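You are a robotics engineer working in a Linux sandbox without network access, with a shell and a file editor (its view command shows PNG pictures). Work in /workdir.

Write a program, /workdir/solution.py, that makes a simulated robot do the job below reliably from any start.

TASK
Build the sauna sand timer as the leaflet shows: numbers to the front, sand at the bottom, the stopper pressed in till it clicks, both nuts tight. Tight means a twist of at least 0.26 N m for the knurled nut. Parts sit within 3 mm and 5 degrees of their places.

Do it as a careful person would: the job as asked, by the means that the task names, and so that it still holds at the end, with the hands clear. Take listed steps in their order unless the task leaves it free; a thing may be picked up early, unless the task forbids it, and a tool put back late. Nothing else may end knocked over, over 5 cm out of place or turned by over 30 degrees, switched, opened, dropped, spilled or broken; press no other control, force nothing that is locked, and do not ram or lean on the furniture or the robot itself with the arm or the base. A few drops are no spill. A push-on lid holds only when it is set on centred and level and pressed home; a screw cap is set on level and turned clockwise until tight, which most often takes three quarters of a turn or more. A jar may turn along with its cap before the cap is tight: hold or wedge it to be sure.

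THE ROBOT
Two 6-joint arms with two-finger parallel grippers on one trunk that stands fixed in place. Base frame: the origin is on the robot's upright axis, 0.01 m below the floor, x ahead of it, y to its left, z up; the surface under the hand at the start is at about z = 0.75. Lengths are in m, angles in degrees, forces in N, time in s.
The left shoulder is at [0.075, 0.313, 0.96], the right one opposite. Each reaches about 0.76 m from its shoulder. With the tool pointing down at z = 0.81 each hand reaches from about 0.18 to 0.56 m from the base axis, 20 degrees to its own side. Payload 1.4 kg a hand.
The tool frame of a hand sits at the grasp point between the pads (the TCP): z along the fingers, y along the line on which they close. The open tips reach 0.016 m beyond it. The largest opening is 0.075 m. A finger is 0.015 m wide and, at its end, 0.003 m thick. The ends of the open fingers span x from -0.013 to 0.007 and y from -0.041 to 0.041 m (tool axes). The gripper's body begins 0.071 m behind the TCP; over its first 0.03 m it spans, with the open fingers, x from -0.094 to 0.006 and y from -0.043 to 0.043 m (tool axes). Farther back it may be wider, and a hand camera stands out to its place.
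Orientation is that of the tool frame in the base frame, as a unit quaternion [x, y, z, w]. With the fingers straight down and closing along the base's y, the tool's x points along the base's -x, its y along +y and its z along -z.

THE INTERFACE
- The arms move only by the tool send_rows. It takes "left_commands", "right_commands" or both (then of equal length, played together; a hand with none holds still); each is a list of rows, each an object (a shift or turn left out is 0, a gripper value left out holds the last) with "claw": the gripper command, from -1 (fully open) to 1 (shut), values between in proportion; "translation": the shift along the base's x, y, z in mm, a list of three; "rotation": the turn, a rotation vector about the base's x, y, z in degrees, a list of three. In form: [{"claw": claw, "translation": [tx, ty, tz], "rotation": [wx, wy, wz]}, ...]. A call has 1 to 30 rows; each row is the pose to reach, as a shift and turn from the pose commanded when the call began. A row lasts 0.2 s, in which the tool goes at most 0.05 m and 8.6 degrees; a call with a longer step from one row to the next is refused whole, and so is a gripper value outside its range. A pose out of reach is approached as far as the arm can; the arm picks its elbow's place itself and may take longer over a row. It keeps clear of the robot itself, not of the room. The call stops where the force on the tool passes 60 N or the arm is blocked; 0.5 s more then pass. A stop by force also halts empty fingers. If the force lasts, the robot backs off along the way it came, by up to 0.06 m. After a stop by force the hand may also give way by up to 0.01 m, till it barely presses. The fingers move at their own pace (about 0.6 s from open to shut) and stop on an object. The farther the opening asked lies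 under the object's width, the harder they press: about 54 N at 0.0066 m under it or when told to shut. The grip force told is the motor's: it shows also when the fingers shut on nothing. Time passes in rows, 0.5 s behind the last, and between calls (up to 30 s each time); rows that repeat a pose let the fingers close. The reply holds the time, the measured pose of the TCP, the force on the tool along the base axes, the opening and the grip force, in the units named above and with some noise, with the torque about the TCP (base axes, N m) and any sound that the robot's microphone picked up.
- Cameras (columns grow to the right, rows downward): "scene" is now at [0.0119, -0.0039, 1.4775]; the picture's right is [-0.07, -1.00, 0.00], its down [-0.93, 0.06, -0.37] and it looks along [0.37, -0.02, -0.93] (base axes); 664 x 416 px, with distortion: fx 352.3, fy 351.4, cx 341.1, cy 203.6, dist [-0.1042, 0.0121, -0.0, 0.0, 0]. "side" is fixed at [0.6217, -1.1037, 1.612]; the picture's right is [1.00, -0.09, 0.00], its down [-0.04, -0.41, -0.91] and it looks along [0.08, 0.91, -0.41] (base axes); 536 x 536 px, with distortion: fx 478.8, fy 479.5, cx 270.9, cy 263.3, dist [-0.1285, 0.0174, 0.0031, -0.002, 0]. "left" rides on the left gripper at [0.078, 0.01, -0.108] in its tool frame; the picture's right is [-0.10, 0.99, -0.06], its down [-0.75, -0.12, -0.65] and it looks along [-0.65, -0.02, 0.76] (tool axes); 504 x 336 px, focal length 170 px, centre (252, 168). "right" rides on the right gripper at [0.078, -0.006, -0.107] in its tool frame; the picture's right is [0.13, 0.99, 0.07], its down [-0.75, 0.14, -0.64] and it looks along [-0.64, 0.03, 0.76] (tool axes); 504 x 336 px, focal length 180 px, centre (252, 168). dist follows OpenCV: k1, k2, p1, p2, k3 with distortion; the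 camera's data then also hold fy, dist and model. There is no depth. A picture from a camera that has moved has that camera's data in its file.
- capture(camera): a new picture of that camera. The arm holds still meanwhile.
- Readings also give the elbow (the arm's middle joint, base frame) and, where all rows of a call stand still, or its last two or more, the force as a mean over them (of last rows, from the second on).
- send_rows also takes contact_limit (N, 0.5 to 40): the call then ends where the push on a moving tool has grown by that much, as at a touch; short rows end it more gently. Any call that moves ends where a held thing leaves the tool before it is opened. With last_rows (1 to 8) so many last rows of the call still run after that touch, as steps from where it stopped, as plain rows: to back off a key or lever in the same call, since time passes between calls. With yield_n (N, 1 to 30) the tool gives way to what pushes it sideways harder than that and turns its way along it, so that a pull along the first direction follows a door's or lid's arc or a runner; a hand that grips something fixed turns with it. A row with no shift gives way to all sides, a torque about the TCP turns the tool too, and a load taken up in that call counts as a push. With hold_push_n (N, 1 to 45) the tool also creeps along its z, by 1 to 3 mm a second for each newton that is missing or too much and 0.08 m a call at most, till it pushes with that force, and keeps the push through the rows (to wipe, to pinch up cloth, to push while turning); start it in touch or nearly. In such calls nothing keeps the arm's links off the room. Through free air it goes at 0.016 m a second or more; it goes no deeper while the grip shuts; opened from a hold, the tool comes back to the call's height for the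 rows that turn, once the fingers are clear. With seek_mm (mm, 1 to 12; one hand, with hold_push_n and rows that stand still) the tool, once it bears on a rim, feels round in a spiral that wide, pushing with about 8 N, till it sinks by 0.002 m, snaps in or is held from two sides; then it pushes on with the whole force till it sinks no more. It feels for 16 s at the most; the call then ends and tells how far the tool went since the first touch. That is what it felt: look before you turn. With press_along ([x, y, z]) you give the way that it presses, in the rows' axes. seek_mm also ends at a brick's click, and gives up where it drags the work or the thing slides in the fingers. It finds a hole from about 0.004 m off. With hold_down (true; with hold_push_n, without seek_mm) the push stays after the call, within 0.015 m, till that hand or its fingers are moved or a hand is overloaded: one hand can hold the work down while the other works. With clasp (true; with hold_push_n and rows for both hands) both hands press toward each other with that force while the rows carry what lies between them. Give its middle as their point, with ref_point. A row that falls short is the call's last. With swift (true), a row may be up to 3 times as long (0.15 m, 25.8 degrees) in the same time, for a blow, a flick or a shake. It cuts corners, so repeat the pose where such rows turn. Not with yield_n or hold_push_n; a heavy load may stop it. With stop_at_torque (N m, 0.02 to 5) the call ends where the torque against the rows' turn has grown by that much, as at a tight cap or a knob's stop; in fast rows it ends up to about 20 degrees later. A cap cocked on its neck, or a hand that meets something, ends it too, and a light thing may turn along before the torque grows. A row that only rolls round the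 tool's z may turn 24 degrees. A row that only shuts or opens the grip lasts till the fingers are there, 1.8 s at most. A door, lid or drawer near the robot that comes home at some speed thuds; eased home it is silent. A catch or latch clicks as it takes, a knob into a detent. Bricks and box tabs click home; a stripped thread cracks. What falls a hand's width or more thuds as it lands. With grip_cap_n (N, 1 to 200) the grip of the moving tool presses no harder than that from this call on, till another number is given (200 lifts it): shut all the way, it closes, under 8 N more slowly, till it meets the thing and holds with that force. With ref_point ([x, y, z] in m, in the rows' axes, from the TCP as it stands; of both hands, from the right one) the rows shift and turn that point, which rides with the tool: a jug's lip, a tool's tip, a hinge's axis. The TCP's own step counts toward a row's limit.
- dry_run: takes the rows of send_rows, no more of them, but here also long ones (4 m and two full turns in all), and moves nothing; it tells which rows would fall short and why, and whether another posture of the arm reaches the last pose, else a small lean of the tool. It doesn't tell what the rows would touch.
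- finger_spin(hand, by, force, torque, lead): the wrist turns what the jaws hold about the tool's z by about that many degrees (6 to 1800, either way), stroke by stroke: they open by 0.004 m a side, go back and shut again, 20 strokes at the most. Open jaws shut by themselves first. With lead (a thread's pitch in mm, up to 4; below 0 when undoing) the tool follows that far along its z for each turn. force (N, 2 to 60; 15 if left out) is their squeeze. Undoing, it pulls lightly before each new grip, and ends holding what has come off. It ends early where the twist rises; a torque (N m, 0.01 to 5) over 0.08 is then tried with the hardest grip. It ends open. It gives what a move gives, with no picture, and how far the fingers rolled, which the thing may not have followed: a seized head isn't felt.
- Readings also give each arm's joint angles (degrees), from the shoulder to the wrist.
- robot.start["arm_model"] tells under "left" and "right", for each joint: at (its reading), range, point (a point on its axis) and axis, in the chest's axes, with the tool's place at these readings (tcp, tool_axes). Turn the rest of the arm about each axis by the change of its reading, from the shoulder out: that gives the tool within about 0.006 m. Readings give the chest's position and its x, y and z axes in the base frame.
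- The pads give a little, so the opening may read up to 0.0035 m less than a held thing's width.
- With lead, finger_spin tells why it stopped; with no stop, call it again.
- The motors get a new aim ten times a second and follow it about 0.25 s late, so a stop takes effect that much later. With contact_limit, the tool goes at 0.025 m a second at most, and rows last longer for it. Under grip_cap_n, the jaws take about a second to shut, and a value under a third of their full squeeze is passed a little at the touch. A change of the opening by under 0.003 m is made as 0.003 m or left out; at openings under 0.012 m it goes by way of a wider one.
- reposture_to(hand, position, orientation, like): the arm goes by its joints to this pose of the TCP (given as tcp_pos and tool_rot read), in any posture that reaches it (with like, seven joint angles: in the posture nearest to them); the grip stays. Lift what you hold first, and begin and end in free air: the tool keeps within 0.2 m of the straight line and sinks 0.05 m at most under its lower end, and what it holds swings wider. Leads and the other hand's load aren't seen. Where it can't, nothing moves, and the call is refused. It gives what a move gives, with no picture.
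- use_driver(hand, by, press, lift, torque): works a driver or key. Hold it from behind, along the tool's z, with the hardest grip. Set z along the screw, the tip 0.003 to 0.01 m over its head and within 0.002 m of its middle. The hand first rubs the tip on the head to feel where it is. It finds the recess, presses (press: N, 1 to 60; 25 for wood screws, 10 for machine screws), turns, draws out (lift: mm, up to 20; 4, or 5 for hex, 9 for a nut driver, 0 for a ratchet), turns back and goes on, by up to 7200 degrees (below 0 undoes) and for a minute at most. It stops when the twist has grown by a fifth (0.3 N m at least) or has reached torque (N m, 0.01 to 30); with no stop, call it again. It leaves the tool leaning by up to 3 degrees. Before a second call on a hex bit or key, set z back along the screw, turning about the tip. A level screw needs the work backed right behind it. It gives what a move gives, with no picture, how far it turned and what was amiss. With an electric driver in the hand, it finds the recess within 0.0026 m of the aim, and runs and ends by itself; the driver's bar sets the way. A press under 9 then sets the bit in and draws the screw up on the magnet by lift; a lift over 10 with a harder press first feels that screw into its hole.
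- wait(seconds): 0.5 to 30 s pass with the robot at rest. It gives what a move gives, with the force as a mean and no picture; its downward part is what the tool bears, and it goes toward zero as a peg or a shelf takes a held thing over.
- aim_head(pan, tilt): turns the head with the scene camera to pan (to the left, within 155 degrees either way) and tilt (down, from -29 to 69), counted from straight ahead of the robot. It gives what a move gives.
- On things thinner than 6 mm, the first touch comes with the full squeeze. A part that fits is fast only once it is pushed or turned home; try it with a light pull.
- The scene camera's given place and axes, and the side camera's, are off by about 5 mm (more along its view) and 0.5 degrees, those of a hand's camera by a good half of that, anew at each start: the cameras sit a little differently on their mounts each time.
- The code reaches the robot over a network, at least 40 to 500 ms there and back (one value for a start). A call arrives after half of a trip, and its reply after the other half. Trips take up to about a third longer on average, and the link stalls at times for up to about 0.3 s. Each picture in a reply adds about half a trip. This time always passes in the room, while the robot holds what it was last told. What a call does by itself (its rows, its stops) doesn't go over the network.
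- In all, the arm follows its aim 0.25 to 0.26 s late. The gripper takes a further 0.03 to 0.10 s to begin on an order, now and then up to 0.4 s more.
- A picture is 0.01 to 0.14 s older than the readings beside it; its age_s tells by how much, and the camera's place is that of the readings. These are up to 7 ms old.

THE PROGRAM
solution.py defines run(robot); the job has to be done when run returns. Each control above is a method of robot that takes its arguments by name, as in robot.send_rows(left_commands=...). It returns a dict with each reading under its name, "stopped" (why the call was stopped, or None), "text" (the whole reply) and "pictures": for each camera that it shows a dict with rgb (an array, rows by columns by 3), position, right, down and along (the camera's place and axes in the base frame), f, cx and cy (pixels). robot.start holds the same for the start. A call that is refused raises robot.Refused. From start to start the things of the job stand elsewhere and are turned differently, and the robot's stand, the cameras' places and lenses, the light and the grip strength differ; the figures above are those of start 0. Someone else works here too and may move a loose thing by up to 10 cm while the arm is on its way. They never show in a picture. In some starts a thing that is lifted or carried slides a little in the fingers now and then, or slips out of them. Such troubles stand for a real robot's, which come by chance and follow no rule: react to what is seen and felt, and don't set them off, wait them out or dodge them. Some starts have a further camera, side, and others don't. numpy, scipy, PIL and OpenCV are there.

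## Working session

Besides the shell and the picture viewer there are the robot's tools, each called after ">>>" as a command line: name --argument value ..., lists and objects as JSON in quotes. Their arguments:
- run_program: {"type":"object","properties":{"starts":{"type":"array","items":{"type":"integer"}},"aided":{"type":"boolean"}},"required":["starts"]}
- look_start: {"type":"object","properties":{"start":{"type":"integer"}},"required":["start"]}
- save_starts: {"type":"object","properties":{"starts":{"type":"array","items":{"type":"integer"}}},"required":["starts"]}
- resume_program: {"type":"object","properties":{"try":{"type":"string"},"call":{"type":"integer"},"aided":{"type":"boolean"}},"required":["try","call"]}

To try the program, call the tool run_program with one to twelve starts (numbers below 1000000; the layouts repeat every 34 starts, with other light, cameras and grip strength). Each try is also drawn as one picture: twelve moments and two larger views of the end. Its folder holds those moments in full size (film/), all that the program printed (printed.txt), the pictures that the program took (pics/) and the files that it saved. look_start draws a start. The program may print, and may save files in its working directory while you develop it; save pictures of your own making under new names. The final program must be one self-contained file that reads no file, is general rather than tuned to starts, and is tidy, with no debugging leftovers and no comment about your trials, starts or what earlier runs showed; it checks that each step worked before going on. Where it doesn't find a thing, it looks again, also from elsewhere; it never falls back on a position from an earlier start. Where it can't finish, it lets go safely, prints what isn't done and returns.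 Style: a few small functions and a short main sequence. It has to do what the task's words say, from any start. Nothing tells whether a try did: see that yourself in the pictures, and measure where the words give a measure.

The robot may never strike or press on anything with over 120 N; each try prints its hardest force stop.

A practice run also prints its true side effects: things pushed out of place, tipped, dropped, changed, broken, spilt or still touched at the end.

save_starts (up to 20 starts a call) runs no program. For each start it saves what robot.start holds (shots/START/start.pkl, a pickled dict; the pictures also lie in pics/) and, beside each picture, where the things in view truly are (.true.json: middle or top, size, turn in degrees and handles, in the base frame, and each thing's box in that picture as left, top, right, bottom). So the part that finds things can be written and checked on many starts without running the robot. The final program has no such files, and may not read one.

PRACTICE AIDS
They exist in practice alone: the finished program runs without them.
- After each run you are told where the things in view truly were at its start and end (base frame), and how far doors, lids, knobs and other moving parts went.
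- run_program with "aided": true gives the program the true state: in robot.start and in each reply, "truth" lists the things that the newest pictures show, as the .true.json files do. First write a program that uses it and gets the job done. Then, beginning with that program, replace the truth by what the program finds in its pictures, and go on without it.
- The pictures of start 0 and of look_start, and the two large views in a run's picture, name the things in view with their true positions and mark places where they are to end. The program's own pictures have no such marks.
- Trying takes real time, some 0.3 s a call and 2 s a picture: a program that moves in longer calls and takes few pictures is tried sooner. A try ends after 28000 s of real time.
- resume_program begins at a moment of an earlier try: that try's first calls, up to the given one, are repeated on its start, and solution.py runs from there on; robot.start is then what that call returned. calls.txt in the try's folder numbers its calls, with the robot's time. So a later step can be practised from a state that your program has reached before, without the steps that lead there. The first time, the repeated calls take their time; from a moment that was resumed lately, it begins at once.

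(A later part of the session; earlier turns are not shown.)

```bash
cd /workdir; cat src/60_room.py src/65_rig.py src/70_survey.py
```

```text
# ---------------------------------------------------------------- reach and room

ARM_RADIUS = 0.05
HANDS_APART = 0.03
OFF_CHEST = 0.35
SAG = 0.006
PLAYS = (0.016, 0.008, 0.024)


def ease(model, hand, T):
    """From 0 at the edge of the arm's reach to 1 well inside it; below 0 out of reach."""
    joints, spare = model.joints_for(hand, T)
    slack = np.minimum(joints - JOINT_LOW, JOINT_HIGH - joints) - np.array([4, 4, 4, 4, 15, 4]) * DEG
    return min(1.0, (spare - 0.006) / 0.04, slack.min() / (12 * DEG))


def trust(model, hand, T):
    """1 for a pose unlike those at which things went wrong, and about half as much for each that it is like."""
    steps = [to_step(inverse(bad) @ T) / doubt(40, 40, 20, 20) for bad in model.mishaps[hand]]
    return np.prod([1 - 0.5 * np.exp(-0.5 * step @ step) for step in steps])


def hand_pieces(opening):
    return [(PALM, np.eye(4)), (CAMERA, np.eye(4))] + [(FINGER[s], pose((0, s * opening / 2, 0))) for s in (1, -1)]


def bones(model, hand, T):
    """Points along the middle of the forearm and wrist."""
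    elbow, forearm_end, wrist = arm_frames(hand, model.joints_for(hand, T)[0])[1][2:5]
    return np.vstack([np.linspace(elbow, forearm_end, 9), np.linspace(forearm_end, wrist, 4)])


def route(model, hand, T, height, back=0.0):
    """A way through the joints to a pose, that rises to a height, draws back and eases round its corners."""
    def drawn_back(at, distance):
        return pose(distance * unit((arm_root(hand) - carry(at, -WRIST_TO_TCP)) * (1, 1, 0))) @ at

    def joints(at):
        lacking = max(0.0, 0.006 - model.joints_for(hand, at)[1])
        return model.joints_for(hand, drawn_back(at, 1.5 * lacking))[0].clip(JOINT_LOW + 3 * DEG, JOINT_HIGH - 3 * DEG)

    def raised(at):
        rise = max(0, height - at[2, 3])
        return pose((np.clip(OFF_CHEST - at[0, 3], 0, rise / 2), 0, rise)) @ at

    start, path = model.where(hand), []
    up, over = raised(start), raised(T)
    stops = [start, up, drawn_back(up, back), drawn_back(over, back), over, T]
    for leg, (A, B) in enumerate(zip(stops, stops[1:])):
        a, b = joints(A), joints(B)
        length = max(np.linalg.norm((B - A)[:3, 3]) / 0.03, np.abs(b - a).max() / (7 * DEG))
        shares = eased(int(length + 2 * min(1, length) + 0.99))
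        path += [a + share * (b - a) if leg == 2 else joints(between(A, B, share)) for share in shares]
    return path or [joints(T)]


class Room:
    """All that a hand could run into, as points."""

    def __init__(self, model, hand, ignore=()):
        self.model, self.hand, self.floor = model, hand, model.where("board")[2, 3] - 1 * MM
        names = [n for n in KIT if n in model.values and n not in ignore and model.parents[n] != hand]
        clouds = [carry(model.where(n), KIT[n].cloud * model.size) for n in names]
        self.points = np.vstack([*clouds, carry(model.where("board"), LEAFLET.cloud), CHEST.cloud])
        self.padding, self.tree = np.zeros(len(self.points)), KDTree(self.points)
        if OTHER[hand] not in ignore:
            self.add_hand(model.where(OTHER[hand]), model.opening[OTHER[hand]])

    def add_hand(self, T, opening):
        skin = bones(self.model, OTHER[self.hand], T)[:, None] + np.vstack([np.eye(3), -np.eye(3)]) * ARM_RADIUS
        self.points = np.vstack([self.points, *skin, *(carry(T @ at, s.cloud) for s, at in hand_pieces(opening))])
        self.padding = np.append(self.padding, np.full(len(self.points) - len(self.padding), HANDS_APART))
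        self.tree = KDTree(self.points)

    def gap(self, T, opening, load=None):
        """The room round the hand at this pose, up to 30 mm. A load is a part's name and its pose in the hand."""
        points = carry(inverse(T), self.points)
        distances, nearest = self.tree.query(bones(self.model, self.hand, T), distance_upper_bound=0.12)
        gap = min(0.03, (distances - self.padding.take(nearest, mode="clip")).min() - ARM_RADIUS)
        for shape, at in hand_pieces(opening):
            spare = 0.0 if shape in FINGER.values() else 0.006
            local = points - at[:3, 3]
            near = beyond(shape.bounds, local) - self.padding < gap + spare
            gap = min(gap, carry(T @ at, shape.corners)[:, 2].min() - self.floor - spare,
                      (shape.gaps(local[near]) - self.padding[near]).min(initial=1) - spare)
        if load:
            local = carry(inverse(load[1]), points) / self.model.size
            gap = min(gap, beyond(KIT[load[0]].bounds, local).min(),
                      carry(T @ load[1], KIT[load[0]].cloud)[:, 2].min() - self.floor)
        return gap

    def best_opening(self, T, width):
        """The most room that fingers can have which are open round some width, and their opening for it."""
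        best = (-1.0, width)
        for opening in np.minimum(np.add(PLAYS, width), FULL_OPENING):
            best = max(best, (self.gap(T, opening), opening))
            if not -0.01 < best[0] < 0.007:
                break
        return best

    def way_to(self, T, load=None):
        """The shortest way to a pose that keeps well clear of everything, or else clearest; None if there is none."""
        model, hand = self.model, self.hand

        def gap(at):
            return self.gap(lifted(at, -SAG), model.opening[hand], load)

        def crowding(path, limit):
            total = 0.0
            for joints in np.linspace([model.joints[hand]] + path[:-1], path, 3, endpoint=False).reshape(-1, 6)[::-1]:
                at = model.hand_at(hand, joints)
                free = gap(at)
                wanted = min(0.022, *(least + 0.3 * np.linalg.norm(at[:3, 3] - end) for end, least in ends))
                total += max(0.0, wanted - free)
                if total >= limit or free < min(0.006, *(least for _, least in ends)):
                    return np.inf
            return total

        if self.gap(T, model.opening[hand], load) < -0.003:
            return None
        ends, best = [(end[:3, 3], gap(end) - 0.003) for end in (model.where(hand), T)], (np.inf, None)
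        for back, height in itertools.product((0, 0.08), self.floor + np.arange(0.05, 0.4, 0.04)):
            path = route(model, hand, T, height, back)
            best = min(best, (crowding(path, best[0]), path), key=score_of)
            if best[0] < 0.003:
                break
        return best[1]


# ---------------------------------------------------------------- moving and looking

EMPTY = 0.0015
STIFFNESS = np.array([80, 78, 80, 14, 10, 10])
FRICTION = np.array([0.22, 0.7, 0.62, 0.7, 0.45, 0.4]) * DEG
SWERVE = np.array([-0.7, -0.3, 0, 0, -1.5, -1.5]) * DEG
# Row by row: the share of a hop's height and of its swerve that is left.
HOP = ((1, 1), (1, 1), (1, 0.55), (0.95, 0.22), (0.7, 0.05), (0.47, 0), (0.3, 0), (0.16, 0), (0.06, 0), (0, 0), (0, 0))
HOP_HEIGHT = 0.012
PARKED = {hand: tool_pose((0.3, 0.53 * SIDE[hand], 1.0), 30 * SIDE[hand] * DEG, 70 * DEG) for hand in HANDS}


def line(A, B, step):
    """Poses from A to B, without A, a step or four degrees apart."""
    length = max(np.linalg.norm((B - A)[:3, 3]) / step, np.linalg.norm(turn_between(A, B)) / (4 * DEG))
    return [between(A, B, share) for share in np.linspace(0, 1, int(length) + 2)[1:]]


class Rig:
    """The robot together with the model. All poses are true ones, not the readings."""

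    def __init__(self, robot):
        self.robot, self.model, self.told = robot, Model(), {}
        self.parked, self.trim = set(), dict.fromkeys(HANDS, 0)
        self.grasp = self.taken_from = None
        self.holds_firmly = self.heard_click = self.after_mishap = False
        self.take_in(robot.start)
        self.aim = dict(self.told)

    def take_in(self, reply):
        self.reply = reply
        self.heard_click |= bool(re.search("heard:.*(snap|click)", reply["text"]))
        for hand in HANDS:
            axes = Rotation.from_quat(reply[hand + "_tool_rot"]).as_matrix()
            self.told[hand] = pose(reply[hand + "_tcp_pos"], axes)
            self.model.read(hand, self.told[hand], reply[hand + "_gripper_width"])

    def call(self, control, **arguments):
        try:
            self.take_in(control(**arguments))
        except self.robot.Refused as refusal:
            raise Trouble(f"a move was refused: {refusal}") from refusal

    def force(self, hand):
        return np.array(self.reply[hand + "_ft_force"])

    def twist(self, hand, name):
        """The torque with which a part resists being turned clockwise."""
        lever = (self.model.where(hand) - self.model.where(name))[:3, 3]
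        return self.reply[hand + "_ft_torque"][2] + np.cross(lever, self.force(hand))[2]

    def leaning(self, hand, joints, tip):
        """How far each joint has to be told to go on for a point of the hand to press straight down with 1 N."""
        T, points, axes = arm_frames(hand, joints + self.model.joint_errors(hand))
        return -np.cross(axes, (T @ tip)[:3, 3] - points) @ self.model.root_error(hand)[2, :3] / STIFFNESS

    def load(self, hand):
        """The part in a hand and its pose there, if any."""
        return next(((n, self.model.values[n]) for n in KIT if self.model.parents.get(n) == hand), None)

    def picture(self, camera):
        picture = Picture(camera, self.robot.capture(camera=camera)["pictures"][camera])
        if camera in HANDS and camera + " lens" not in self.model.values:
            self.model.put(camera + " lens", inverse(self.told[camera]) @ picture.told_pose,
                           doubt(2.5, 3.5, 0.35, 0.35), camera)
        return picture

    def look(self, *cameras, unsure=()):
        self.take_in(self.robot.wait(seconds=0.5))
        pictures = [self.picture(camera) for camera in cameras]
        for picture in pictures:
            align(self.model, picture, unsure)
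        return pictures

    def send(self, hand, aims, claw=None, **options):
        """Sends poses as rows, with more rows between those that lie too far apart, and then works the fingers."""
        poses = []
        for A, B in zip([self.aim[hand]] + aims, aims):
            count = int(max(np.linalg.norm((B - A)[:3, 3]) / 0.048, np.linalg.norm(turn_between(A, B)) / (8.2 * DEG)))
            poses += [between(A, B, share) for share in np.linspace(0, 1, count + 2)[1:]]
        poses = [pose(T[:3, 3].round(4), T[:3, :3]) for T in poses]
        for first in range(0, len(poses), 20):
            chunk, start = poses[first:first + 20], self.aim[hand]
            rows = [{"translation": ((T - start)[:3, 3] / MM).tolist(),
                     "rotation": (turn_between(start, T) / DEG).tolist()} for T in chunk]
            if claw is not None:
                rows.append({**rows[-1], "claw": claw})
            self.call(self.robot.send_rows, **{hand + "_commands": rows}, **options)
            self.aim[hand] = chunk[-1]
            if self.reply["stopped"]:
                self.aim[hand] = self.told[hand]
                raise Trouble(self.reply["stopped"])
            if "out of reach" in self.reply["text"]:
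                self.stay(hand)
                raise Trouble(f"the {hand} hand fell short")

    def stay(self, hand):
        """Tells a hand to be where it is, so that rows count from a known pose again."""
        self.aim[hand] = self.told[hand]
        self.call(self.robot.reposture_to, hand=hand, position=self.reply[hand + "_tcp_pos"],
                  orientation=self.reply[hand + "_tool_rot"], like=self.reply[hand + "_joint angles"])

    def drive(self, hand, path, **options):
        self.parked.discard(hand)
        self.send(hand, [arm_frames(hand, joints)[0] for joints in path], **options)

    def reaches(self, hand, T):
        joints, spare = self.model.joints_for(hand, T)
        return spare > 0.002 and np.minimum(joints - JOINT_LOW, JOINT_HIGH - joints).min() > 1.5 * DEG

    def follow(self, hand, poses, **options):
        if not all(self.reaches(hand, T) for T in poses):
            raise Trouble(f"the {hand} hand can't reach there")
        self.drive(hand, [self.model.joints_for(hand, T)[0] for T in poses], **options)

    def guide(self, hand, poses, push, **options):
        """Leads the hand through poses in spite of its friction, while it presses straight down by some newtons."""
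        path = np.array([self.model.joints_for(hand, T)[0] for T in poses])
        path += FRICTION * np.tanh(np.diff(path, axis=0, prepend=path[:1]) / (0.2 * DEG))
        self.follow(hand, [self.model.hand_at(hand, q + push * self.leaning(hand, q, PINCH)) for q in path], **options)

    def command(self, hand):
        """Where the hand would be if it had no friction and touched nothing."""
        return self.model.hand_at(hand, joint_angles(hand, self.aim[hand])[0])

    def slide(self, hand, T, step=0.01):
        self.follow(hand, line(self.command(hand), T, step))

    def rise(self, hand, height):
        """Goes straight up by so much, or as far as the arm reaches."""
        way = line(self.command(hand), lifted(self.model.where(hand), height), 0.005)
        self.follow(hand, list(itertools.takewhile(lambda T: self.reaches(hand, T), way)))

    def nudge(self, hand, shift):
        start, shares = self.command(hand), np.linspace(0, 1, 2 + int(np.sqrt(np.linalg.norm(shift) / (0.7 * MM))))
        self.follow(hand, [pose(shift * np.sin(share * np.pi / 2)) @ start for share in shares[1:]])

    def hop(self, hand, T):
        """Comes down on a pose with each joint from a set side, so that friction stops it by a known amount short."""
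        model = self.model
        model.backlash[hand] = np.sign(SWERVE) * BACKLASH
        low, high = (model.joints_for(hand, lifted(T, height))[0] for height in (0, HOP_HEIGHT))
        friction = np.sign(high - low + SWERVE) * FRICTION
        end = low - friction + self.trim[hand]
        path = [end + height * (high - low) + swerve * (SWERVE + 2.3 * friction) for height, swerve in HOP]
        if model.where(hand)[2, 3] < T[2, 3] + HOP_HEIGHT / 2:
            path.insert(0, model.joints[hand] + (high - low) / 2 + friction)
        self.follow(hand, [model.hand_at(hand, joints) for joints in path])
        model.backlash[hand] = np.sign(SWERVE) * BACKLASH

    def settle(self, hand, tip, goal, within):
        """Brings a frame that rides with the hand to a pose in free air, and learns how far off the joints stop."""
        model, T = self.model, goal @ inverse(tip)
        for leeway in np.linspace(1, 2.2, 7):
            self.hop(hand, T)
            gain = 0.6 if np.any(self.trim[hand]) else 0.9
            self.trim[hand] = self.trim[hand] + gain * (model.joints_for(hand, T)[0] - model.joints[hand])
            miss = (model.where(hand) @ tip - goal)[:3, 3]
            say('   settle', miss / MM, turn_between(T, model.where(hand)) / DEG, self.trim[hand] / DEG)
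            if np.all(np.abs(miss) < within * leeway):
                return
            if np.abs(self.trim[hand]).max() > 3 * DEG:
                break
        raise Trouble(f"the {hand} hand is held back")

    def travel(self, hand, T):
        path = Room(self.model, hand).way_to(T, self.load(hand))
        if not path:
            raise Trouble(f"the {hand} hand has no clear way")
        self.trim[hand] = 0
        self.drive(hand, path)

    def park(self, *hands):
        for hand in hands:
            if hand not in self.parked:
                self.travel(hand, PARKED[hand])
                self.parked.add(hand)

    def open(self, hand, opening):
        if abs(opening - self.model.opening[hand]) > 3 * MM:
            self.send(hand, [self.told[hand]], claw=max(-1.0, 1 - 2 * opening / FULL_OPENING))

    def shut(self, hand, squeeze):
        self.send(hand, [self.told[hand]], claw=1.0, grip_cap_n=squeeze)


# ---------------------------------------------------------------- the first look round

# Where on the board the kit keeps each part (mm), and how far from there to look first.
HOMES = {
    "glass": ((*GLASS_HOLDER, 2), 10), "scale": ((*SCALE_HOLDER, 1), 45), "crossbar": ((245, 97, 8), 45),
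    "washer 1": ((*WASHER_PEGS[0], 8), 10), "washer 2": ((*WASHER_PEGS[1], 8), 10),
    "spindle 1": ((*SPINDLE_PEGS[1], 0), 45), "spindle 2": ((*SPINDLE_PEGS[0], 0), 45),
    "stopper": ((140, -40, 0), 80), "nut 1": ((260, -85, 0), 110), "nut 2": ((260, -85, 0), 110),
}


def find_board(rig):
    """Finds the board and the base with the head camera, and leaves the head turned to them."""
    for pan, tilt in ((5, 55), (25, 50), (-20, 50), (5, 40)):
        rig.take_in(rig.robot.aim_head(pan=pan, tilt=tilt))
        model, picture = rig.model.copy(), rig.picture("scene")
        ahead = turn(2, pan * DEG) @ pose((0.47, 0, 0.752)) @ turn(2, -np.pi / 2)
        model.put("board", ahead, doubt(80, 8, 0, 10))
        model.put("base", pose(np.array((*JIG, 0)) * MM * model.size), doubt(1.5, 0, 0, 0.5), "board")
        find_mat(model, picture)
        if is_seen(model, [picture], "base"):
            align(model, picture)
            rig.model.adopt(model)
            return picture
    raise Trouble("the kit is nowhere to be seen")


def calibrate(rig, hand):
    """Learns how a hand and its camera really sit, from a few views of the board."""
    model = rig.model
    for index, (x, y, z, yaw, pitch) in enumerate(((200, -60, 230, 25, 70), (130, -30, 190, 55, 50),
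                                                   (240, 0, 180, -5, 60))):
        view = tool_pose(np.array((-x * SIDE[hand], y, z)) * MM, (90 - yaw * SIDE[hand]) * DEG, pitch * DEG)
        rig.travel(hand, model.where("board") @ view)
        picture = rig.picture(hand)
        if index == 0:
            fingers = [name for name in FINGERS if name.startswith(hand)]
            model.fit([picture], fingers, step=model.search([picture], fingers))
            find_mat(model, picture)
        align(model, picture)


def survey(rig):
    """Finds the kit, and learns the arms' errors. A part that doesn't show yet is looked for again in its turn."""
    for hand in HANDS:
        rig.drive(hand, route(rig.model, hand, PARKED[hand], PARKED[hand][2, 3]))
        rig.parked.add(hand)
    picture = find_board(rig)
    for name, (home, within) in HOMES.items():
        near = np.array(home) * MM * rig.model.size
        if not locate(rig.model, [picture], name, near, within * MM):
            rig.model.put(name, pose(near), doubt(2, 0.5, 0.5, 2), "board")
    for hand in ("right", "left"):
        calibrate(rig, hand)
```

```bash
cd /workdir; cat src/75_plan.py
```

```text
# ---------------------------------------------------------------- choosing grips and views

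# place: the part's foot in the base's frame (mm); rim: the height at which it meets its hole or rod;
# slack: how far above its place it is let go; squeeze: N.
Part = namedtuple("Part", "place rim slack squeeze")
PARTS = {
    "scale": Part((*SLOT, 8), BASE_TOP, 0, 35),
    "glass": Part((*SEAT, 8), BASE_TOP, 0, 20),
    "spindle 1": Part((*RODS[1], 20), ROD_TOP, 1, 25),
    "spindle 2": Part((*RODS[0], 20), ROD_TOP, 1, 25),
    "crossbar": Part((*SEAT, 120), ROD_TOP, 0.5, 40),
    "stopper": Part((*SEAT, 127), 134, 2, 25),
    "washer 1": Part((*RODS[0], 134), ROD_TOP, 5.5, 20),
    "washer 2": Part((*RODS[1], 134), ROD_TOP, 5.5, 20),
    "nut 1": Part((*RODS[0], 138.3), ROD_TOP, 8, 25),
    "nut 2": Part((*RODS[1], 138.3), ROD_TOP, 8, 25),
}

# How a part can be pinched: where (mm ahead, aside and up, as the hand comes), its width there, how the hand
# may be pitched (the middle one is the best) and is turned and canted (degrees), and whether it bears a push.
Hold = namedtuple("Hold", "point width pitches yaw cant firm", defaults=(0, 0, True))
ANY, STEEP = range(10, 91, 8), range(42, 91, 6)
HOLDS = {
    "scale": [Hold((0, 0, 97), 50, ANY, yaw) for yaw in (90, 270)]
             + [Hold((-8, 0, 90), 5, ANY, yaw) for yaw in (0, 180)],
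    "glass": [Hold((0, 0, z), 26, ANY) for z in (100, 108, 88)],
    "spindle": [Hold((0, 0, z), 21, ANY) for z in (84, 50)],
    "crossbar": [Hold((x, 0, 11.3), 44, STEEP) for x in (0, -25, 25)]
                + [Hold((x, -1.2 * side, 10.8), 46, STEEP, 0, 18 * side) for x in (0, -50) for side in (1, -1)]
                + [Hold((-2, -17.8 * side, 8.3), 16, (82, 90, 98), 0, 38 * side, False) for side in (1, -1)],
    "stopper": [Hold((0, 0, 18.5), 34, STEEP)],
    "washer": [Hold((0, 0, z), 24, STEEP) for z in (7, 10)],
    "nut": [Hold((0, 0, 12), 26, STEEP)],
}
# For a part that lies on its side: how far above its middle and where along it (mm), its width, and the hand's turns.
LYING_HOLDS = {"scale": (7.5, (53, 90), 50, (90, 270)), "glass": (4, (25,), 26, (0,)), "spindle": (4, (50,), 21, (0,)),
               "stopper": (4, (13,), 34, (0,)), "nut": (4, (7,), 26, (0,))}
FIRST_TURN = 45 * DEG
NUT_OPENING = 0.046
STROKE_STEP = 8
FREE_MAT = [(x, y, 0) for x, y in zip(np.linspace(-0.15, 0.15, 7), itertools.cycle((-0.06, -0.09)))]
STAND_OFF = 0.025
SWEEP = 0.006
# A canted hand meets the mat so much sooner than the crossbar in it.
CANT_DROP = 0.007

# A hand's pose in the part's frame, how well it does (from 0 to 1), and whether it bears a push.
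Grip = namedtuple("Grip", "score hand width pose firm")


def place_of(model, name, height=0.0):
    return model.where("base") @ pose(np.array(PARTS[name].place) * MM * model.size + height * UP)


def rim_height(model, name):
    """How far above its place the part meets its hole or rod."""
    return (PARTS[name].rim - PARTS[name].place[2]) * MM * model.size


def way_in(model, name):
    """Where the part is let go, and where it is held for a first look before it goes in."""
    offset = (0, -0.015, 0.03) if PARTS[name].rim == BASE_TOP else (0, 0, 0.02)
    return [place_of(model, name, PARTS[name].slack * MM) @ turn(2, -FIRST_TURN * (kind(name) == "nut")),
            place_of(model, name, rim_height(model, name)) @ pose(offset)]


def way_down(at, short=0.0):
    return [lifted(at, short), lifted(at, 0.05)]


def spins_of(name):
    """The turns about its foot that leave a part as good as before."""
    return [turn(2, yaw * DEG) for yaw in range(0, 360, {"scale": 360, "crossbar": 180}.get(name, 15))]


def easiest(room, grips, way, width):
    """The score of the grip that best reaches both ends of a way, and that grip."""
    model, hand, (low, high) = room.model, room.hand, way

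    def comfort(grip):
        first = ease(model, hand, low @ grip)
        if first < 0:
            return first
        lean = abs(model.joints_for(hand, low @ grip)[0][4] - np.pi / 2)
        return min(first, ease(model, hand, high @ grip)) * (1 - 0.1 * lean) * trust(model, hand, low @ grip)

    best = (0.0, None)
    for bound, grip in sorted(((comfort(grip), grip) for grip in grips), key=score_of, reverse=True):
        if bound <= best[0]:
            break
        if room.gap(low @ grip, width + SWEEP) > 0.3 * MM:
            gap = min(room.best_opening(lifted(low, height) @ grip, width)[0] for height in (0.007, 0.02))
            best = max(best, (bound * min(1, gap / 0.007), grip), key=score_of)
    return best


def is_lying(model, name):
    return model.where(name)[2, 2] < 0.7 and kind(name) in LYING_HOLDS


def holds_of(model, name):
    if not is_lying(model, name):
        return HOLDS[kind(name)]
    above, alongs, width, yaws = LYING_HOLDS[kind(name)]
    return HOLDS[kind(name)] + [Hold((x, 0, z), width, range(pitch - 40, pitch + 41, 10), yaw, 0, False)
                                for z in alongs for yaw in yaws for x, pitch in ((-above, 0), (above, 180))]


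def grips_at(model, name, way):
    """For either hand and each hold, the best grip on the part if it stood at the low end of a way."""
    holds, model, grips = holds_of(model, name), model.copy(), []
    model.put(name, way[0], np.zeros(6))
    for room in (Room(model, hand, ignore=HANDS) for hand in HANDS):
        for order, hold in enumerate(holds):
            point, width = np.array(hold.point) * MM * model.size, hold.width * MM * model.size
            for pitch in hold.pitches:
                T = turn(2, hold.yaw * DEG) @ pose(point) @ turn(0, hold.cant * DEG) @ turn(1, (90 + pitch) * DEG)
                score, T = easiest(room, [spin @ T @ inverse(PINCH) for spin in spins_of(name)], way, width)
                liking = 1 - 0.03 * order - 0.3 * abs(pitch - np.mean(hold.pitches)) / np.ptp(hold.pitches)
                grips.append(Grip(score * liking, room.hand, width, T, hold.firm))
    return grips


def placing_grips(model, name):
    return [grip._replace(score=grip.score * grip.firm) for grip in grips_at(model, name, way_in(model, name))]


def best_of_both(taking, leaving):
    """The grip that does best both for taking a part and for leaving it."""
    scores = np.minimum([grip.score for grip in taking], [grip.score for grip in leaving])
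    return taking[scores.argmax()]._replace(score=scores.max())


def resting_spots(model, name):
    """Free spots where the part can be left for a while. The scale topples unless it leans on a spindle."""
    board, spots = model.where("board"), []
    if name == "scale":
        spots += [(post, model.where(post) @ turn(2, yaw * DEG) @ pose((0, 0.027 * side * model.size, 0.3 * MM))
                   @ turn(0, 6 * side * DEG)) for post in ("spindle 1", "spindle 2") if model.where(post)[2, 2] > 0.99
                  for yaw in range(0, 360, 30) for side in (1, -1)]
    else:
        spots += [(None, board @ pose(at) @ turn(2, yaw * DEG))
                  for at in FREE_MAT for yaw in range(0, 360 // len(spins_of(name)), 30)]
    if name == "crossbar":
        on_rails = board @ pose(np.append(np.mean(RAILS, 0), 8) * MM * model.size)
        spots += [("board", on_rails @ turn(2, yaw * DEG)) for yaw in range(-40, 41, 10)]
    if is_lying(model, name):
        spots += [(None, board @ pose(at) @ turn(2, yaw * DEG) @ on_its_side(name) @ turn(2, face * DEG))
                  for at in FREE_MAT for yaw in (-120, -90, 90, 120) for face in (0, 180)[:1 + (name == "scale")]]
    rooms = {prop: Room(model, "left", ignore=(*HANDS, name, prop)) for prop in dict(spots)}
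    return [at for prop, at in spots if rooms[prop].tree.query(carry(at, KIT[name].cloud))[0].min() > 0.008]


def stopovers(model, name):
    """For each resting spot: how well the part gets on from there, its pose, and the grips that can leave it there."""
    spots, last = resting_spots(model, name), placing_grips(model, name)
    taking = [grips_at(model, name, way_down(at)) for at in spots]
    leaving = [grips_at(model, name, way_down(at, CANT_DROP)) for at in spots] if name == "crossbar" else taking
    direct = [best_of_both(grips, last).score for grips in taking]
    return [(max(score, *(0.3 * min(s, best_of_both(grips, g).score) for s, g in zip(direct, leaving))), at, left)
            for score, at, grips, left in zip(direct, spots, taking, leaving)]


def choose_grip(model, name):
    """A grip that takes the part to its place, or else to a spot where it can be gripped anew."""
    first = grips_at(model, name, way_down(model.where(name)))
    options = [best_of_both(first, placing_grips(model, name))]
    if options[0].score < 0.25:
        for onward, _, grips in stopovers(model, name):
            grip = best_of_both(first, grips)
            options.append(grip._replace(score=0.35 * min(grip.score, onward)))
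    grip = max(options, key=score_of)
    if grip.score <= 0:
        raise Trouble(f"no hand can take the {name} to its place")
    say('grip', name, grip.hand, grip.score, options[0].score, grip.width / MM, np.arcsin(-grip.pose[2, 2]) / DEG)
    return grip


def best_spin(model, name, way):
    """How well the held part can be left at the low end of a way, and how it is best turned for that."""
    hand, held = model.parents[name], model.values[name]
    score, grip = easiest(Room(model, hand, ignore=HANDS), [spin @ inverse(held) for spin in spins_of(name)],
                          [lifted(way[0], 0.002), way[1]], model.opening[hand])
    return score, grip @ held if score else None


def choose_stopover(model, name, last_resort):
    """Where the held part is best left, so that another grip can take it on."""
    options = [(0.0, last_resort)]
    for onward, at, _ in stopovers(model, name):
        score, spin = best_spin(model, name, way_down(at, CANT_DROP * (name == "crossbar")))
        if score:
            options.append((min(score, onward) + 0.05 * (score + onward), at @ spin))
    return max(options, key=score_of)[1]


def steepest_pose(model, point):
    """The hand whose shut fingers can point down on a point most steeply, and its pose."""
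    rooms, spot = [Room(model, hand, ignore=HANDS) for hand in HANDS], pose(point)
    for pitch in range(74, 10, -4):
        poses = [tool_pose((0, 0, 0), yaw * DEG, pitch * DEG) @ inverse(FINGERTIP) for yaw in range(-90, 91, 5)]
        score, T, hand = max(((*easiest(room, poses, [lifted(spot, 0.004), lifted(spot, 0.02)], 0), room.hand)
                              for room in rooms), key=score_of)
        if score > 0.5:
            return hand, spot @ T
    raise Trouble("no hand reaches there")


def prodding_pose(model, way):
    """A hand, and the pose from the scale's place in which its shut fingers touch the back (1) or the front (-1)."""
    place, options = place_of(model, "scale"), []
    for hand, side in SIDE.items():
        room = Room(model, hand, ignore=(*HANDS, "scale"))
        for height, yaw, pitch in itertools.product((55, 75, 90), range(18, 103, 6), (0, 15, 30, 45)):
            T = tool_pose(np.array((-19 * side, 0, height)) * MM * model.size, (90 - yaw * side) * DEG, pitch * DEG)
            T = T @ turn(2, -side * np.pi / 2 if way > 0 else 0) @ pose((0, 0, -0.014))
            x, y, z = carry(T, FINGER_CLOUD).T / model.size
            T = pose((0, way * (2.5 * MM - min(way * y[(np.abs(x) < 0.026) & (z < 0.106)])) * model.size, 0)) @ T
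            touch, ready = place @ T, place @ pose((0, way * STAND_OFF, 0)) @ T
            score = min(ease(model, hand, touch), ease(model, hand, ready))
            if score > 0:
                score = min(score, 0.2 + room.gap(touch, 0) / 0.008, room.gap(ready, 0) / 0.015)
                options.append((score * trust(model, hand, touch), hand, T))
    score, hand, T = max(options, key=score_of, default=(0, None, None))
    if score <= 0:
        raise Trouble("no finger reaches the scale")
    say('prod', score, hand, T[:3, 2], T[:3, 3] / MM)
    return hand, T


def view_pose(model, hand, targets, along, works=()):
    """A pose from which the hand's camera sees the targets along a line, clear of the other hand's work."""
    room, model, worker = Room(model, hand), model.copy(), OTHER[hand]
    for T in works:
        room.add_hand(T, model.opening[worker] + max(PLAYS))
        model.joints[worker] = model.joints_for(worker, T)[0]
    focus, lens, views = np.mean(targets, 0), model.values[hand + " lens"][:3, 3], []
    distances = [d for d in (0.14, 0.17, 0.21, 0.27, 0.35) if d > 2.2 * np.linalg.norm(targets - focus, axis=1).max()]
    for yaw, slope, distance, aside, above in itertools.product(
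            range(-100, 101, 15), (12, 32, 52), distances, (-33, 0, 33), (5, 22)):
        sight = tool_pose(focus, yaw * DEG, slope * DEG)[:3, 2]
        eye = focus - distance * sight
        T = tool_pose(eye, (yaw + aside) * DEG, (slope + 40 - above) * DEG) @ pose(-lens)
        views.append((abs(unit(along) @ sight) / distance, eye, T))
    best = (0.0, None)
    for bound, eye, T in sorted(views, key=score_of, reverse=True):
        if bound <= best[0]:
            break
        if ease(model, hand, T) > 0.2 and room.gap(T, model.opening[hand]) > 0.025:
            model.joints[hand] = model.joints_for(hand, T)[0]
            score = bound * np.mean(~model.hidden(eye, targets, ignore=KIT)) ** 2 * trust(model, hand, T)
            if score > best[0] and room.way_to(T):
                best = (score, T)
    return best


def longest_stroke(model, name):
    """The hand that can turn a nut farthest in one go, and its poses from the nut's foot, clockwise."""
    place, strokes = pose(place_of(model, name)[:3, 3]), []
    for hand, pitch in itertools.product(HANDS, range(82, 10, -8)):
        room = Room(model, hand, ignore=(*HANDS, name))
        poses = [tool_pose(UP * 0.0115, yaw * DEG, pitch * DEG) @ inverse(PINCH)
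                 for yaw in range(180, -181, -STROKE_STEP)]
        for free, run in itertools.groupby(poses, key=lambda T: ease(model, hand, lifted(place, 0.02) @ T) > 0.3
                                           and room.gap(place @ T, NUT_OPENING) > 0.003):
            run = list(run)
            strokes.append((free * (len(run) - 1) * np.sqrt(pitch) * trust(model, hand, place @ run[0]), hand, run))
    score, hand, stroke = max(strokes, key=score_of)
    if not score:
        raise Trouble(f"no hand can turn {name}")
    return hand, stroke
```

```bash
cd /workdir; cat src/80_steps.py
```

```text
# ---------------------------------------------------------------- taking parts

SLIP = np.array([4 * MM, 0.5 * MM, 4 * MM, 3 * DEG, 8 * DEG, 2 * DEG])
GRASP_DOUBT = np.array([1 * MM, 0.7 * MM, 1 * MM, 0.7 * DEG, 1.0 * DEG, 0.7 * DEG])
DIP = 3 * MM
GOLDEN_ANGLE = 137.5 * DEG
TOUCH, STEADYING, PULL = 2.0, 3.0, 3.7
NUDGED = doubt(0.5, 0, 0, 0.4)
SETTLING = doubt(1, 5, 2, 1)
PRINTED = 0.065
MAT_REGIONS = np.array([(x, y, 0) for x in (-0.26, 0, 0.26) for y in (-0.11, 0.09)])


def follow_shift(model, pictures, name, doubts):
    """Follows a part that shows clearly better a little off where it is thought to be. Says if it did."""
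    trial = refit(model, pictures, name, doubts)
    before, after = (edge_lengths(m, pictures, name)[0] for m in (model, trial))
    say('sight', name, sighting(model, pictures, name), sighting(trial, pictures, name), before, after)
    shifted = after > 1.15 * before + 1 and is_seen(trial, pictures, name)
    if shifted:
        say('SHIFTED', name, (trial.values[name] - model.values[name])[:3, 3] / MM, turn_between(model.values[name], trial.values[name]) / DEG)
        model.adopt(trial)
    return shifted


def confirm(rig, pictures, name, doubts):
    """Says if the part is about where it is thought to be."""
    follow_shift(rig.model, pictures, name, doubts)
    return is_seen(rig.model, pictures, name)


def on_mat(model, name):
    """The point of the board under a part."""
    return model.where(name, "board")[:3, 3] * (1, 1, 0)


def bring_camera(rig, targets, along):
    """Brings a hand's camera to where it sees some points along a line. Gives that hand."""
    score, T, hand = max(((*view_pose(rig.model, hand, targets, along), hand) for hand in HANDS), key=score_of)
    if not score:
        raise Trouble("no camera gets close enough")
    rig.travel(hand, T)
    return hand


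def come_close(rig, name, along):
    return bring_camera(rig, carry(rig.model.where(name), KIT[name].corners * rig.model.size), along)


def search_for(rig, name, overview):
    """Looks for a part from either side: where it was last, and then all over the mat."""
    model, last = rig.model, on_mat(rig.model, name)
    for near in (last, *sorted(MAT_REGIONS, key=lambda region: np.linalg.norm(region - last))):
        pictures, targets = [overview], carry(model.where("board"), near + grid(0.081, 0.081, 0.04))
        for side in (1, -1):
            with contextlib.suppress(Trouble):
                pictures += rig.look(bring_camera(rig, targets, np.array((0.6, side, -1.3))), unsure=[name])
                pictures[-1].over_board = inverse(model.where("board")) @ model.camera_frame(pictures[-1])[0]
            rig.park(*HANDS)
        if locate(model, pictures, name, near, 0.18):
            return
    raise Trouble(f"the {name} is nowhere to be seen")


def take_stock(rig, wanted):
    """Looks over the mat with the hands out of the way, and searches for loose parts that have left their spots."""
    model = rig.model
    rig.park(*HANDS)
    pictures = rig.look("scene")
    for name in PARTS:
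        if name == wanted and (rig.after_mishap or is_gone(model, pictures, name)):
            search_for(rig, name, *pictures)
        elif model.parents[name] == "board" and is_gone(model, pictures, name):
            say('missing', name, sighting(model, pictures, name))
            locate(model, pictures, name, on_mat(model, name), 0.12)
    rig.after_mishap = False


def print_on_scale(model, picture):
    """Which face of the scale shows (1: the front), how clear its print is, and how much whiter its top end is."""
    T = inverse(model.camera_frame(picture)[0]) @ model.where("scale")
    side = -np.sign(inverse(T)[1, 3])
    face = (grid(21, 50, 1)[:, [0, 2, 1]] + (0, -2.5 * side, 53)).reshape(101, 43, 3) * MM * model.size
    _, blue, shade = sample(picture.tint, picture.project(carry(T, face))).transpose(2, 0, 1)
    marks = cv2.morphologyEx(shade[21:78], cv2.MORPH_BLACKHAT, np.ones((11, 1)))
    return side, np.percentile(marks, 90), np.median(blue[-7:]) - np.median(blue[:7])


def read_scale(rig):
    """Looks at a face of the scale from close by, to tell its front from its back and its top from its foot."""
    model = rig.model
    pictures = rig.look(come_close(rig, "scale", model.where("scale")[:3, 1]))
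    if not confirm(rig, pictures, "scale", doubt(5, 0.5, 2, 8)):
        raise Trouble("the scale is no longer there")
    side, marks, whiter = print_on_scale(model, *pictures)
    say('marks', side, marks, whiter)
    if (marks > PRINTED) != (side > 0):
        model.turn_round("scale", 2)
    if marks > PRINTED and whiter < -0.12:
        model.turn_round("scale", 1)


def look_in_hand(rig, name, cameras):
    """Sees how the held part lies in the fingers. Like pictures must not add up, so each look starts afresh."""
    model, hand = rig.model, rig.model.parents[name]
    pictures = rig.look(*cameras, unsure=[name])
    if model.opening[hand] < EMPTY:
        raise Trouble(f"the {name} has slipped out")
    step = np.zeros(len(model.spread))
    step[model.slots[name]] = to_step(inverse(rig.grasp) @ model.values[name])
    model.put(name, rig.grasp, np.zeros(6), hand)
    model.unsettle(name, GRASP_DOUBT)
    model.fit(pictures, [name], step=step)
    say('held', (model.values[name] - rig.grasp)[:3, 3] / MM, turn_between(rig.grasp, model.values[name]) / DEG, 'at', (inverse(place_of(model, name)) @ model.where(name))[:3, 3] / MM)
    if follow_shift(model, pictures, name, SLIP) or is_gone(model, pictures, name) and follow_shift(
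            model, pictures, name, 3 * SLIP):
        rig.grasp = model.values[name]
    elif is_gone(model, pictures, name):
        rig.holds_firmly = False


def clear_height(model, hand, T):
    """How far above T even shut fingers would be well clear of everything."""
    room, tips = Room(model, hand, ignore=HANDS), carry(T, FINGER_CLOUD)
    return next((h for h in np.arange(0.02, 0.12, 0.005) if room.tree.query(tips + h * UP)[0].min() > 0.018), 0.12)


def squared_up(held):
    """A wall that is pinched aslant swings square with the pads."""
    across = held[:3, 1] * np.sign(held[1, 1])
    return PINCH @ pose(axes=Rotation.align_vectors([(0, 1, 0)], [across])[0].as_matrix()) @ inverse(PINCH) @ held


def take(rig, name):
    """Picks a part up, with a look at it before the fingers close and another once it is lifted."""
    model, grip = rig.model, choose_grip(rig.model, name)
    hand = grip.hand

    def goal(height):
        return lifted(model.where(name) @ grip.pose, height)

    def open_for(height):
        rig.open(hand, Room(model, hand).best_opening(goal(height), grip.width)[1])

    rig.park(OTHER[hand])
    open_for(0.008)
    rig.travel(hand, goal(clear_height(model, hand, goal(0))))
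    for height in (0.008, 0):
        if not confirm(rig, rig.look(hand), name, doubt(5, 0.5, 0.5, 3)):
            raise Trouble(f"the {name} is no longer there")
        open_for(height)
        rig.settle(hand, PINCH, goal(height) @ PINCH, 1.3 * MM + height / 2)
    rig.shut(hand, PARTS[name].squeeze)
    say('width', grip.width / MM, model.opening[hand] / MM, rig.reply[hand + '_finger_force'])
    if model.opening[hand] < EMPTY or abs(model.opening[hand] + 1 * MM - grip.width) > 4 * MM:
        raise Trouble(f"the fingers missed the {name}")
    rig.taken_from = model.where(name)
    model.hang(name, hand)
    if name == "crossbar" and not grip.firm:
        model.values[name] = squared_up(model.values[name])
    rig.grasp, rig.holds_firmly = model.values[name], grip.firm
    rig.rise(hand, 0.04)
    look_in_hand(rig, name, [hand])


# ---------------------------------------------------------------- putting parts down

def watch(rig, name, poses):
    """Brings the free hand's camera beside the held part's poses, if it can. Gives the cameras to look with."""
    model, hand = rig.model, rig.model.parents[name]
    works = [at @ inverse(model.values[name]) for at in poses]
    targets = carry(poses[-1], np.vstack([circle(12, z, sides=6) for z in (-8, 2, 8)]) * MM)
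    along = np.cross(UP, (poses[-1] - works[-1] @ model.values[hand + " lens"])[:3, 3])
    score, T = view_pose(model, OTHER[hand], targets, along, works)
    say('view', score)
    if score:
        with contextlib.suppress(Trouble):
            rig.travel(OTHER[hand], T)
            return [hand, OTHER[hand]]
    rig.park(OTHER[hand])
    return [hand]


def lower(rig, name, goal):
    """Lowers the held part toward a pose, in growing steps, till it meets something. Gives the height left."""
    model, hand, held_back, stride = rig.model, rig.model.parents[name], 0, 3 * MM
    miss = (model.where(name) - goal)[:3, 3]
    while miss[2] > 1.2 * MM and held_back < (2 if rig.force(hand)[2] > TOUCH else 9) * MM:
        drop = min(stride, max(2 * MM, miss[2]))
        rig.nudge(hand, -np.append(0.5 * miss[:2] * (drop > 10 * MM), drop))
        last, miss = miss, (model.where(name) - goal)[:3, 3]
        short = miss[2] - last[2] + drop
        held_back, stride = (0, min(3 * stride, 0.027)) if short < 0.4 * drop else (held_back + short, 3 * MM)
        say('   lower', miss / MM, (model.where(hand) - rig.command(hand))[2, 3] / MM, rig.force(hand))
    return miss[2]


def slides_home(rig, name, spin):
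    """Lowers the held part, and eases it aside where it catches deep inside. Says if it got to its place."""
    model, hand, slack = rig.model, rig.model.parents[name], PARTS[name].slack * MM
    goal, depth = place_of(model, name, slack) @ spin, rim_height(model, name) - slack
    for angle in np.arange(8) * GOLDEN_ANGLE:
        left = lower(rig, name, goal)
        if left < 2 * MM or left > depth - 7 * MM:
            return left < 2 * MM
        say('STUCK', left / MM, rig.force(hand))
        aside = pose(4 * MM * turn(2, angle)[:3, 0])
        rig.slide(hand, aside @ lifted(goal, left + SAG) @ inverse(model.values[name]), 4 * MM)
    rig.slide(hand, lifted(goal, depth + 2 * SAG) @ inverse(model.values[name]), 5 * MM)
    return False


def start_thread(rig, name):
    """Turns the held nut a little on its rod. Says if it then holds against a light pull."""
    model, hand = rig.model, rig.model.parents[name]
    start, foot = model.where(hand), model.where(name)[:3, 3]
    turns = (swung(start, foot, FIRST_TURN * share) for share in eased(14))
    rig.guide(hand, [start, *itertools.takewhile(lambda T: ease(model, hand, T) > 0, turns)], STEADYING)
    rest = model.where(hand)
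    say('turned', (inverse(place_of(model, name)) @ model.where(name))[:3, 3] / MM, rig.force(hand))
    for pull in np.arange(3, 8):
        rig.guide(hand, [rest] * 2, -pull)
        say('pull', pull, (model.where(hand) - rest)[:3, 3] / MM, rig.force(hand))
        if rig.force(hand)[2] < -PULL:
            break
        if (model.where(hand) - rest)[2, 3] > 0.004:
            return False
    rig.guide(hand, [rest] * 2, 0)
    return True


def goes_in(rig, name, spin, offset):
    """Brings the held part down once, a little off its place. Says if it went all the way in."""
    model, hand, rim = rig.model, rig.model.parents[name], rim_height(rig.model, name)
    dip = 1.5 * MM if kind(name) == "nut" else DIP
    aim = pose(offset) @ place_of(model, name, rim - dip) @ spin
    rig.hop(hand, aim @ inverse(model.values[name]))
    say('tap', offset / MM, (model.where(name) - aim)[:3, 3] / MM + offset / MM, turn_between(aim, model.where(name)) / DEG, rig.force(hand))
    if kind(name) == "nut":
        return start_thread(rig, name)
    rests_on_rim = (model.where(name) - aim)[2, 3] > 0.65 * DIP and rig.force(hand)[2] > TOUCH
    return not rests_on_rim and slides_home(rig, name, spin)


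def feel_in(rig, name, spin, cameras):
    """Looks at the held part just above its place, and tries spots ever farther round it till it goes in."""
    model, hand, rim = rig.model, rig.model.parents[name], rim_height(rig.model, name)
    angles = itertools.count(0, GOLDEN_ANGLE)

    def look_at(height):
        rig.settle(hand, model.values[name], place_of(model, name, rim + height) @ spin, height / 2)
        look_in_hand(rig, name, cameras)
        if not rig.holds_firmly:
            raise Trouble(f"the {name} has turned in the fingers")

    look_at(0.01)
    for spread, height in np.array([(0.55, 4.5), (0.55, 8), (0.7, 6), (0.85, 10), (1.0, 5)]) * MM:
        look_at(height)
        for count in range(6):
            if goes_in(rig, name, spin, spread * np.sqrt(count) * turn(2, next(angles))[:3, 0]):
                return
        model.loosen("base", NUDGED)
    rig.holds_firmly = False
    raise Trouble(f"the {name} doesn't go in")


def let_go(rig, name):
    model, hand = rig.model, rig.model.parents[name]
    model.hang(name, "board")
    room, width = Room(model, hand), model.opening[hand]
    rig.open(hand, room.best_opening(model.where(hand), width)[1])
    rig.rise(hand, clear_height(model, hand, model.where(hand)) + SAG)


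def set_down(rig, name):
    """Leaves the held part on the mat."""
    model, hand, at = rig.model, rig.model.parents[name], choose_stopover(rig.model, name, rig.taken_from)
    spot = inverse(model.where("board")) @ at
    say('spot', spot[:3, 3] / MM, np.arctan2(spot[1, 0], spot[0, 0]) / DEG, spot[:3, 2])
    rig.park(OTHER[hand])
    rig.travel(hand, lifted(at, 0.03) @ inverse(model.values[name]))
    room, T, opening = Room(model, hand), at @ inverse(model.values[name]), model.opening[hand] + SWEEP
    short = MM * sum(room.gap(lifted(T, height), opening) < 0 for height in np.arange(0, CANT_DROP, MM))
    for height in (0.01, 0):
        look_in_hand(rig, name, [hand])
        rig.settle(hand, model.values[name], lifted(model.where("board") @ spot, short + height), 2 * MM + height / 4)
    let_go(rig, name)
    model.put(name, spot, np.zeros(6), "board")
    model.unsettle(name, resting_doubt(name))
    if not confirm(rig, rig.look(hand), name, doubt(4, 0.2, 0.2, 4)):
        raise Trouble(f"the {name} did not stay standing")
    say('rests', model.values[name][:3, 3] / MM, model.values[name][:2, 2] / DEG)


def insert(rig, name, spin):
    """Puts the held part in its place, lets go, and sees that it stays there."""
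    model, hand, rim = rig.model, rig.model.parents[name], rim_height(rig.model, name)
    rig.park(OTHER[hand])
    rig.travel(hand, way_in(model, name)[1] @ spin @ inverse(model.values[name]))
    cameras = watch(rig, name, [way_in(model, name)[0] @ spin, place_of(model, name, rim) @ spin])
    feel_in(rig, name, spin, cameras)
    let_go(rig, name)
    place = inverse(model.where("base")) @ place_of(model, name, rim if kind(name) == "nut" else 0) @ spin
    model.put(name, place, doubt(0.5, 1.5, 0.7, 0.3), "base")
    model.loosen("base", NUDGED)
    seen = (confirm(rig, rig.look(*cameras), name, SETTLING)
            or confirm(rig, rig.look(come_close(rig, name, model.where("base")[:3, 1])), name, SETTLING))
    say('placed', seen, model.values[name][:3, 3] / MM / model.size, model.values[name][:2, 2] / DEG, 'base', model.values['base'][:3, 3] / MM)
    if not seen or np.linalg.norm((model.values[name] - place)[:3, 3]) > 0.007:
        model.hang(name, "board")
        raise Trouble(f"the {name} is not in its place")


def mount(rig, name):
    """Puts a part in its place, by way of the mat if one grip won't do."""
    model = rig.model
    for _ in range(5):
        if model.parents[name] == "base":
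            return
        if model.parents[name] == "board":
            take_stock(rig, name)
            if name == "scale":
                read_scale(rig)
            take(rig, name)
        score, spin = best_spin(model, name, way_in(model, name))
        say('spin', score)
        if score > 0.05 and rig.holds_firmly:
            insert(rig, name, spin)
        else:
            set_down(rig, name)
    raise Trouble(f"no grip brings the {name} to its place")
```

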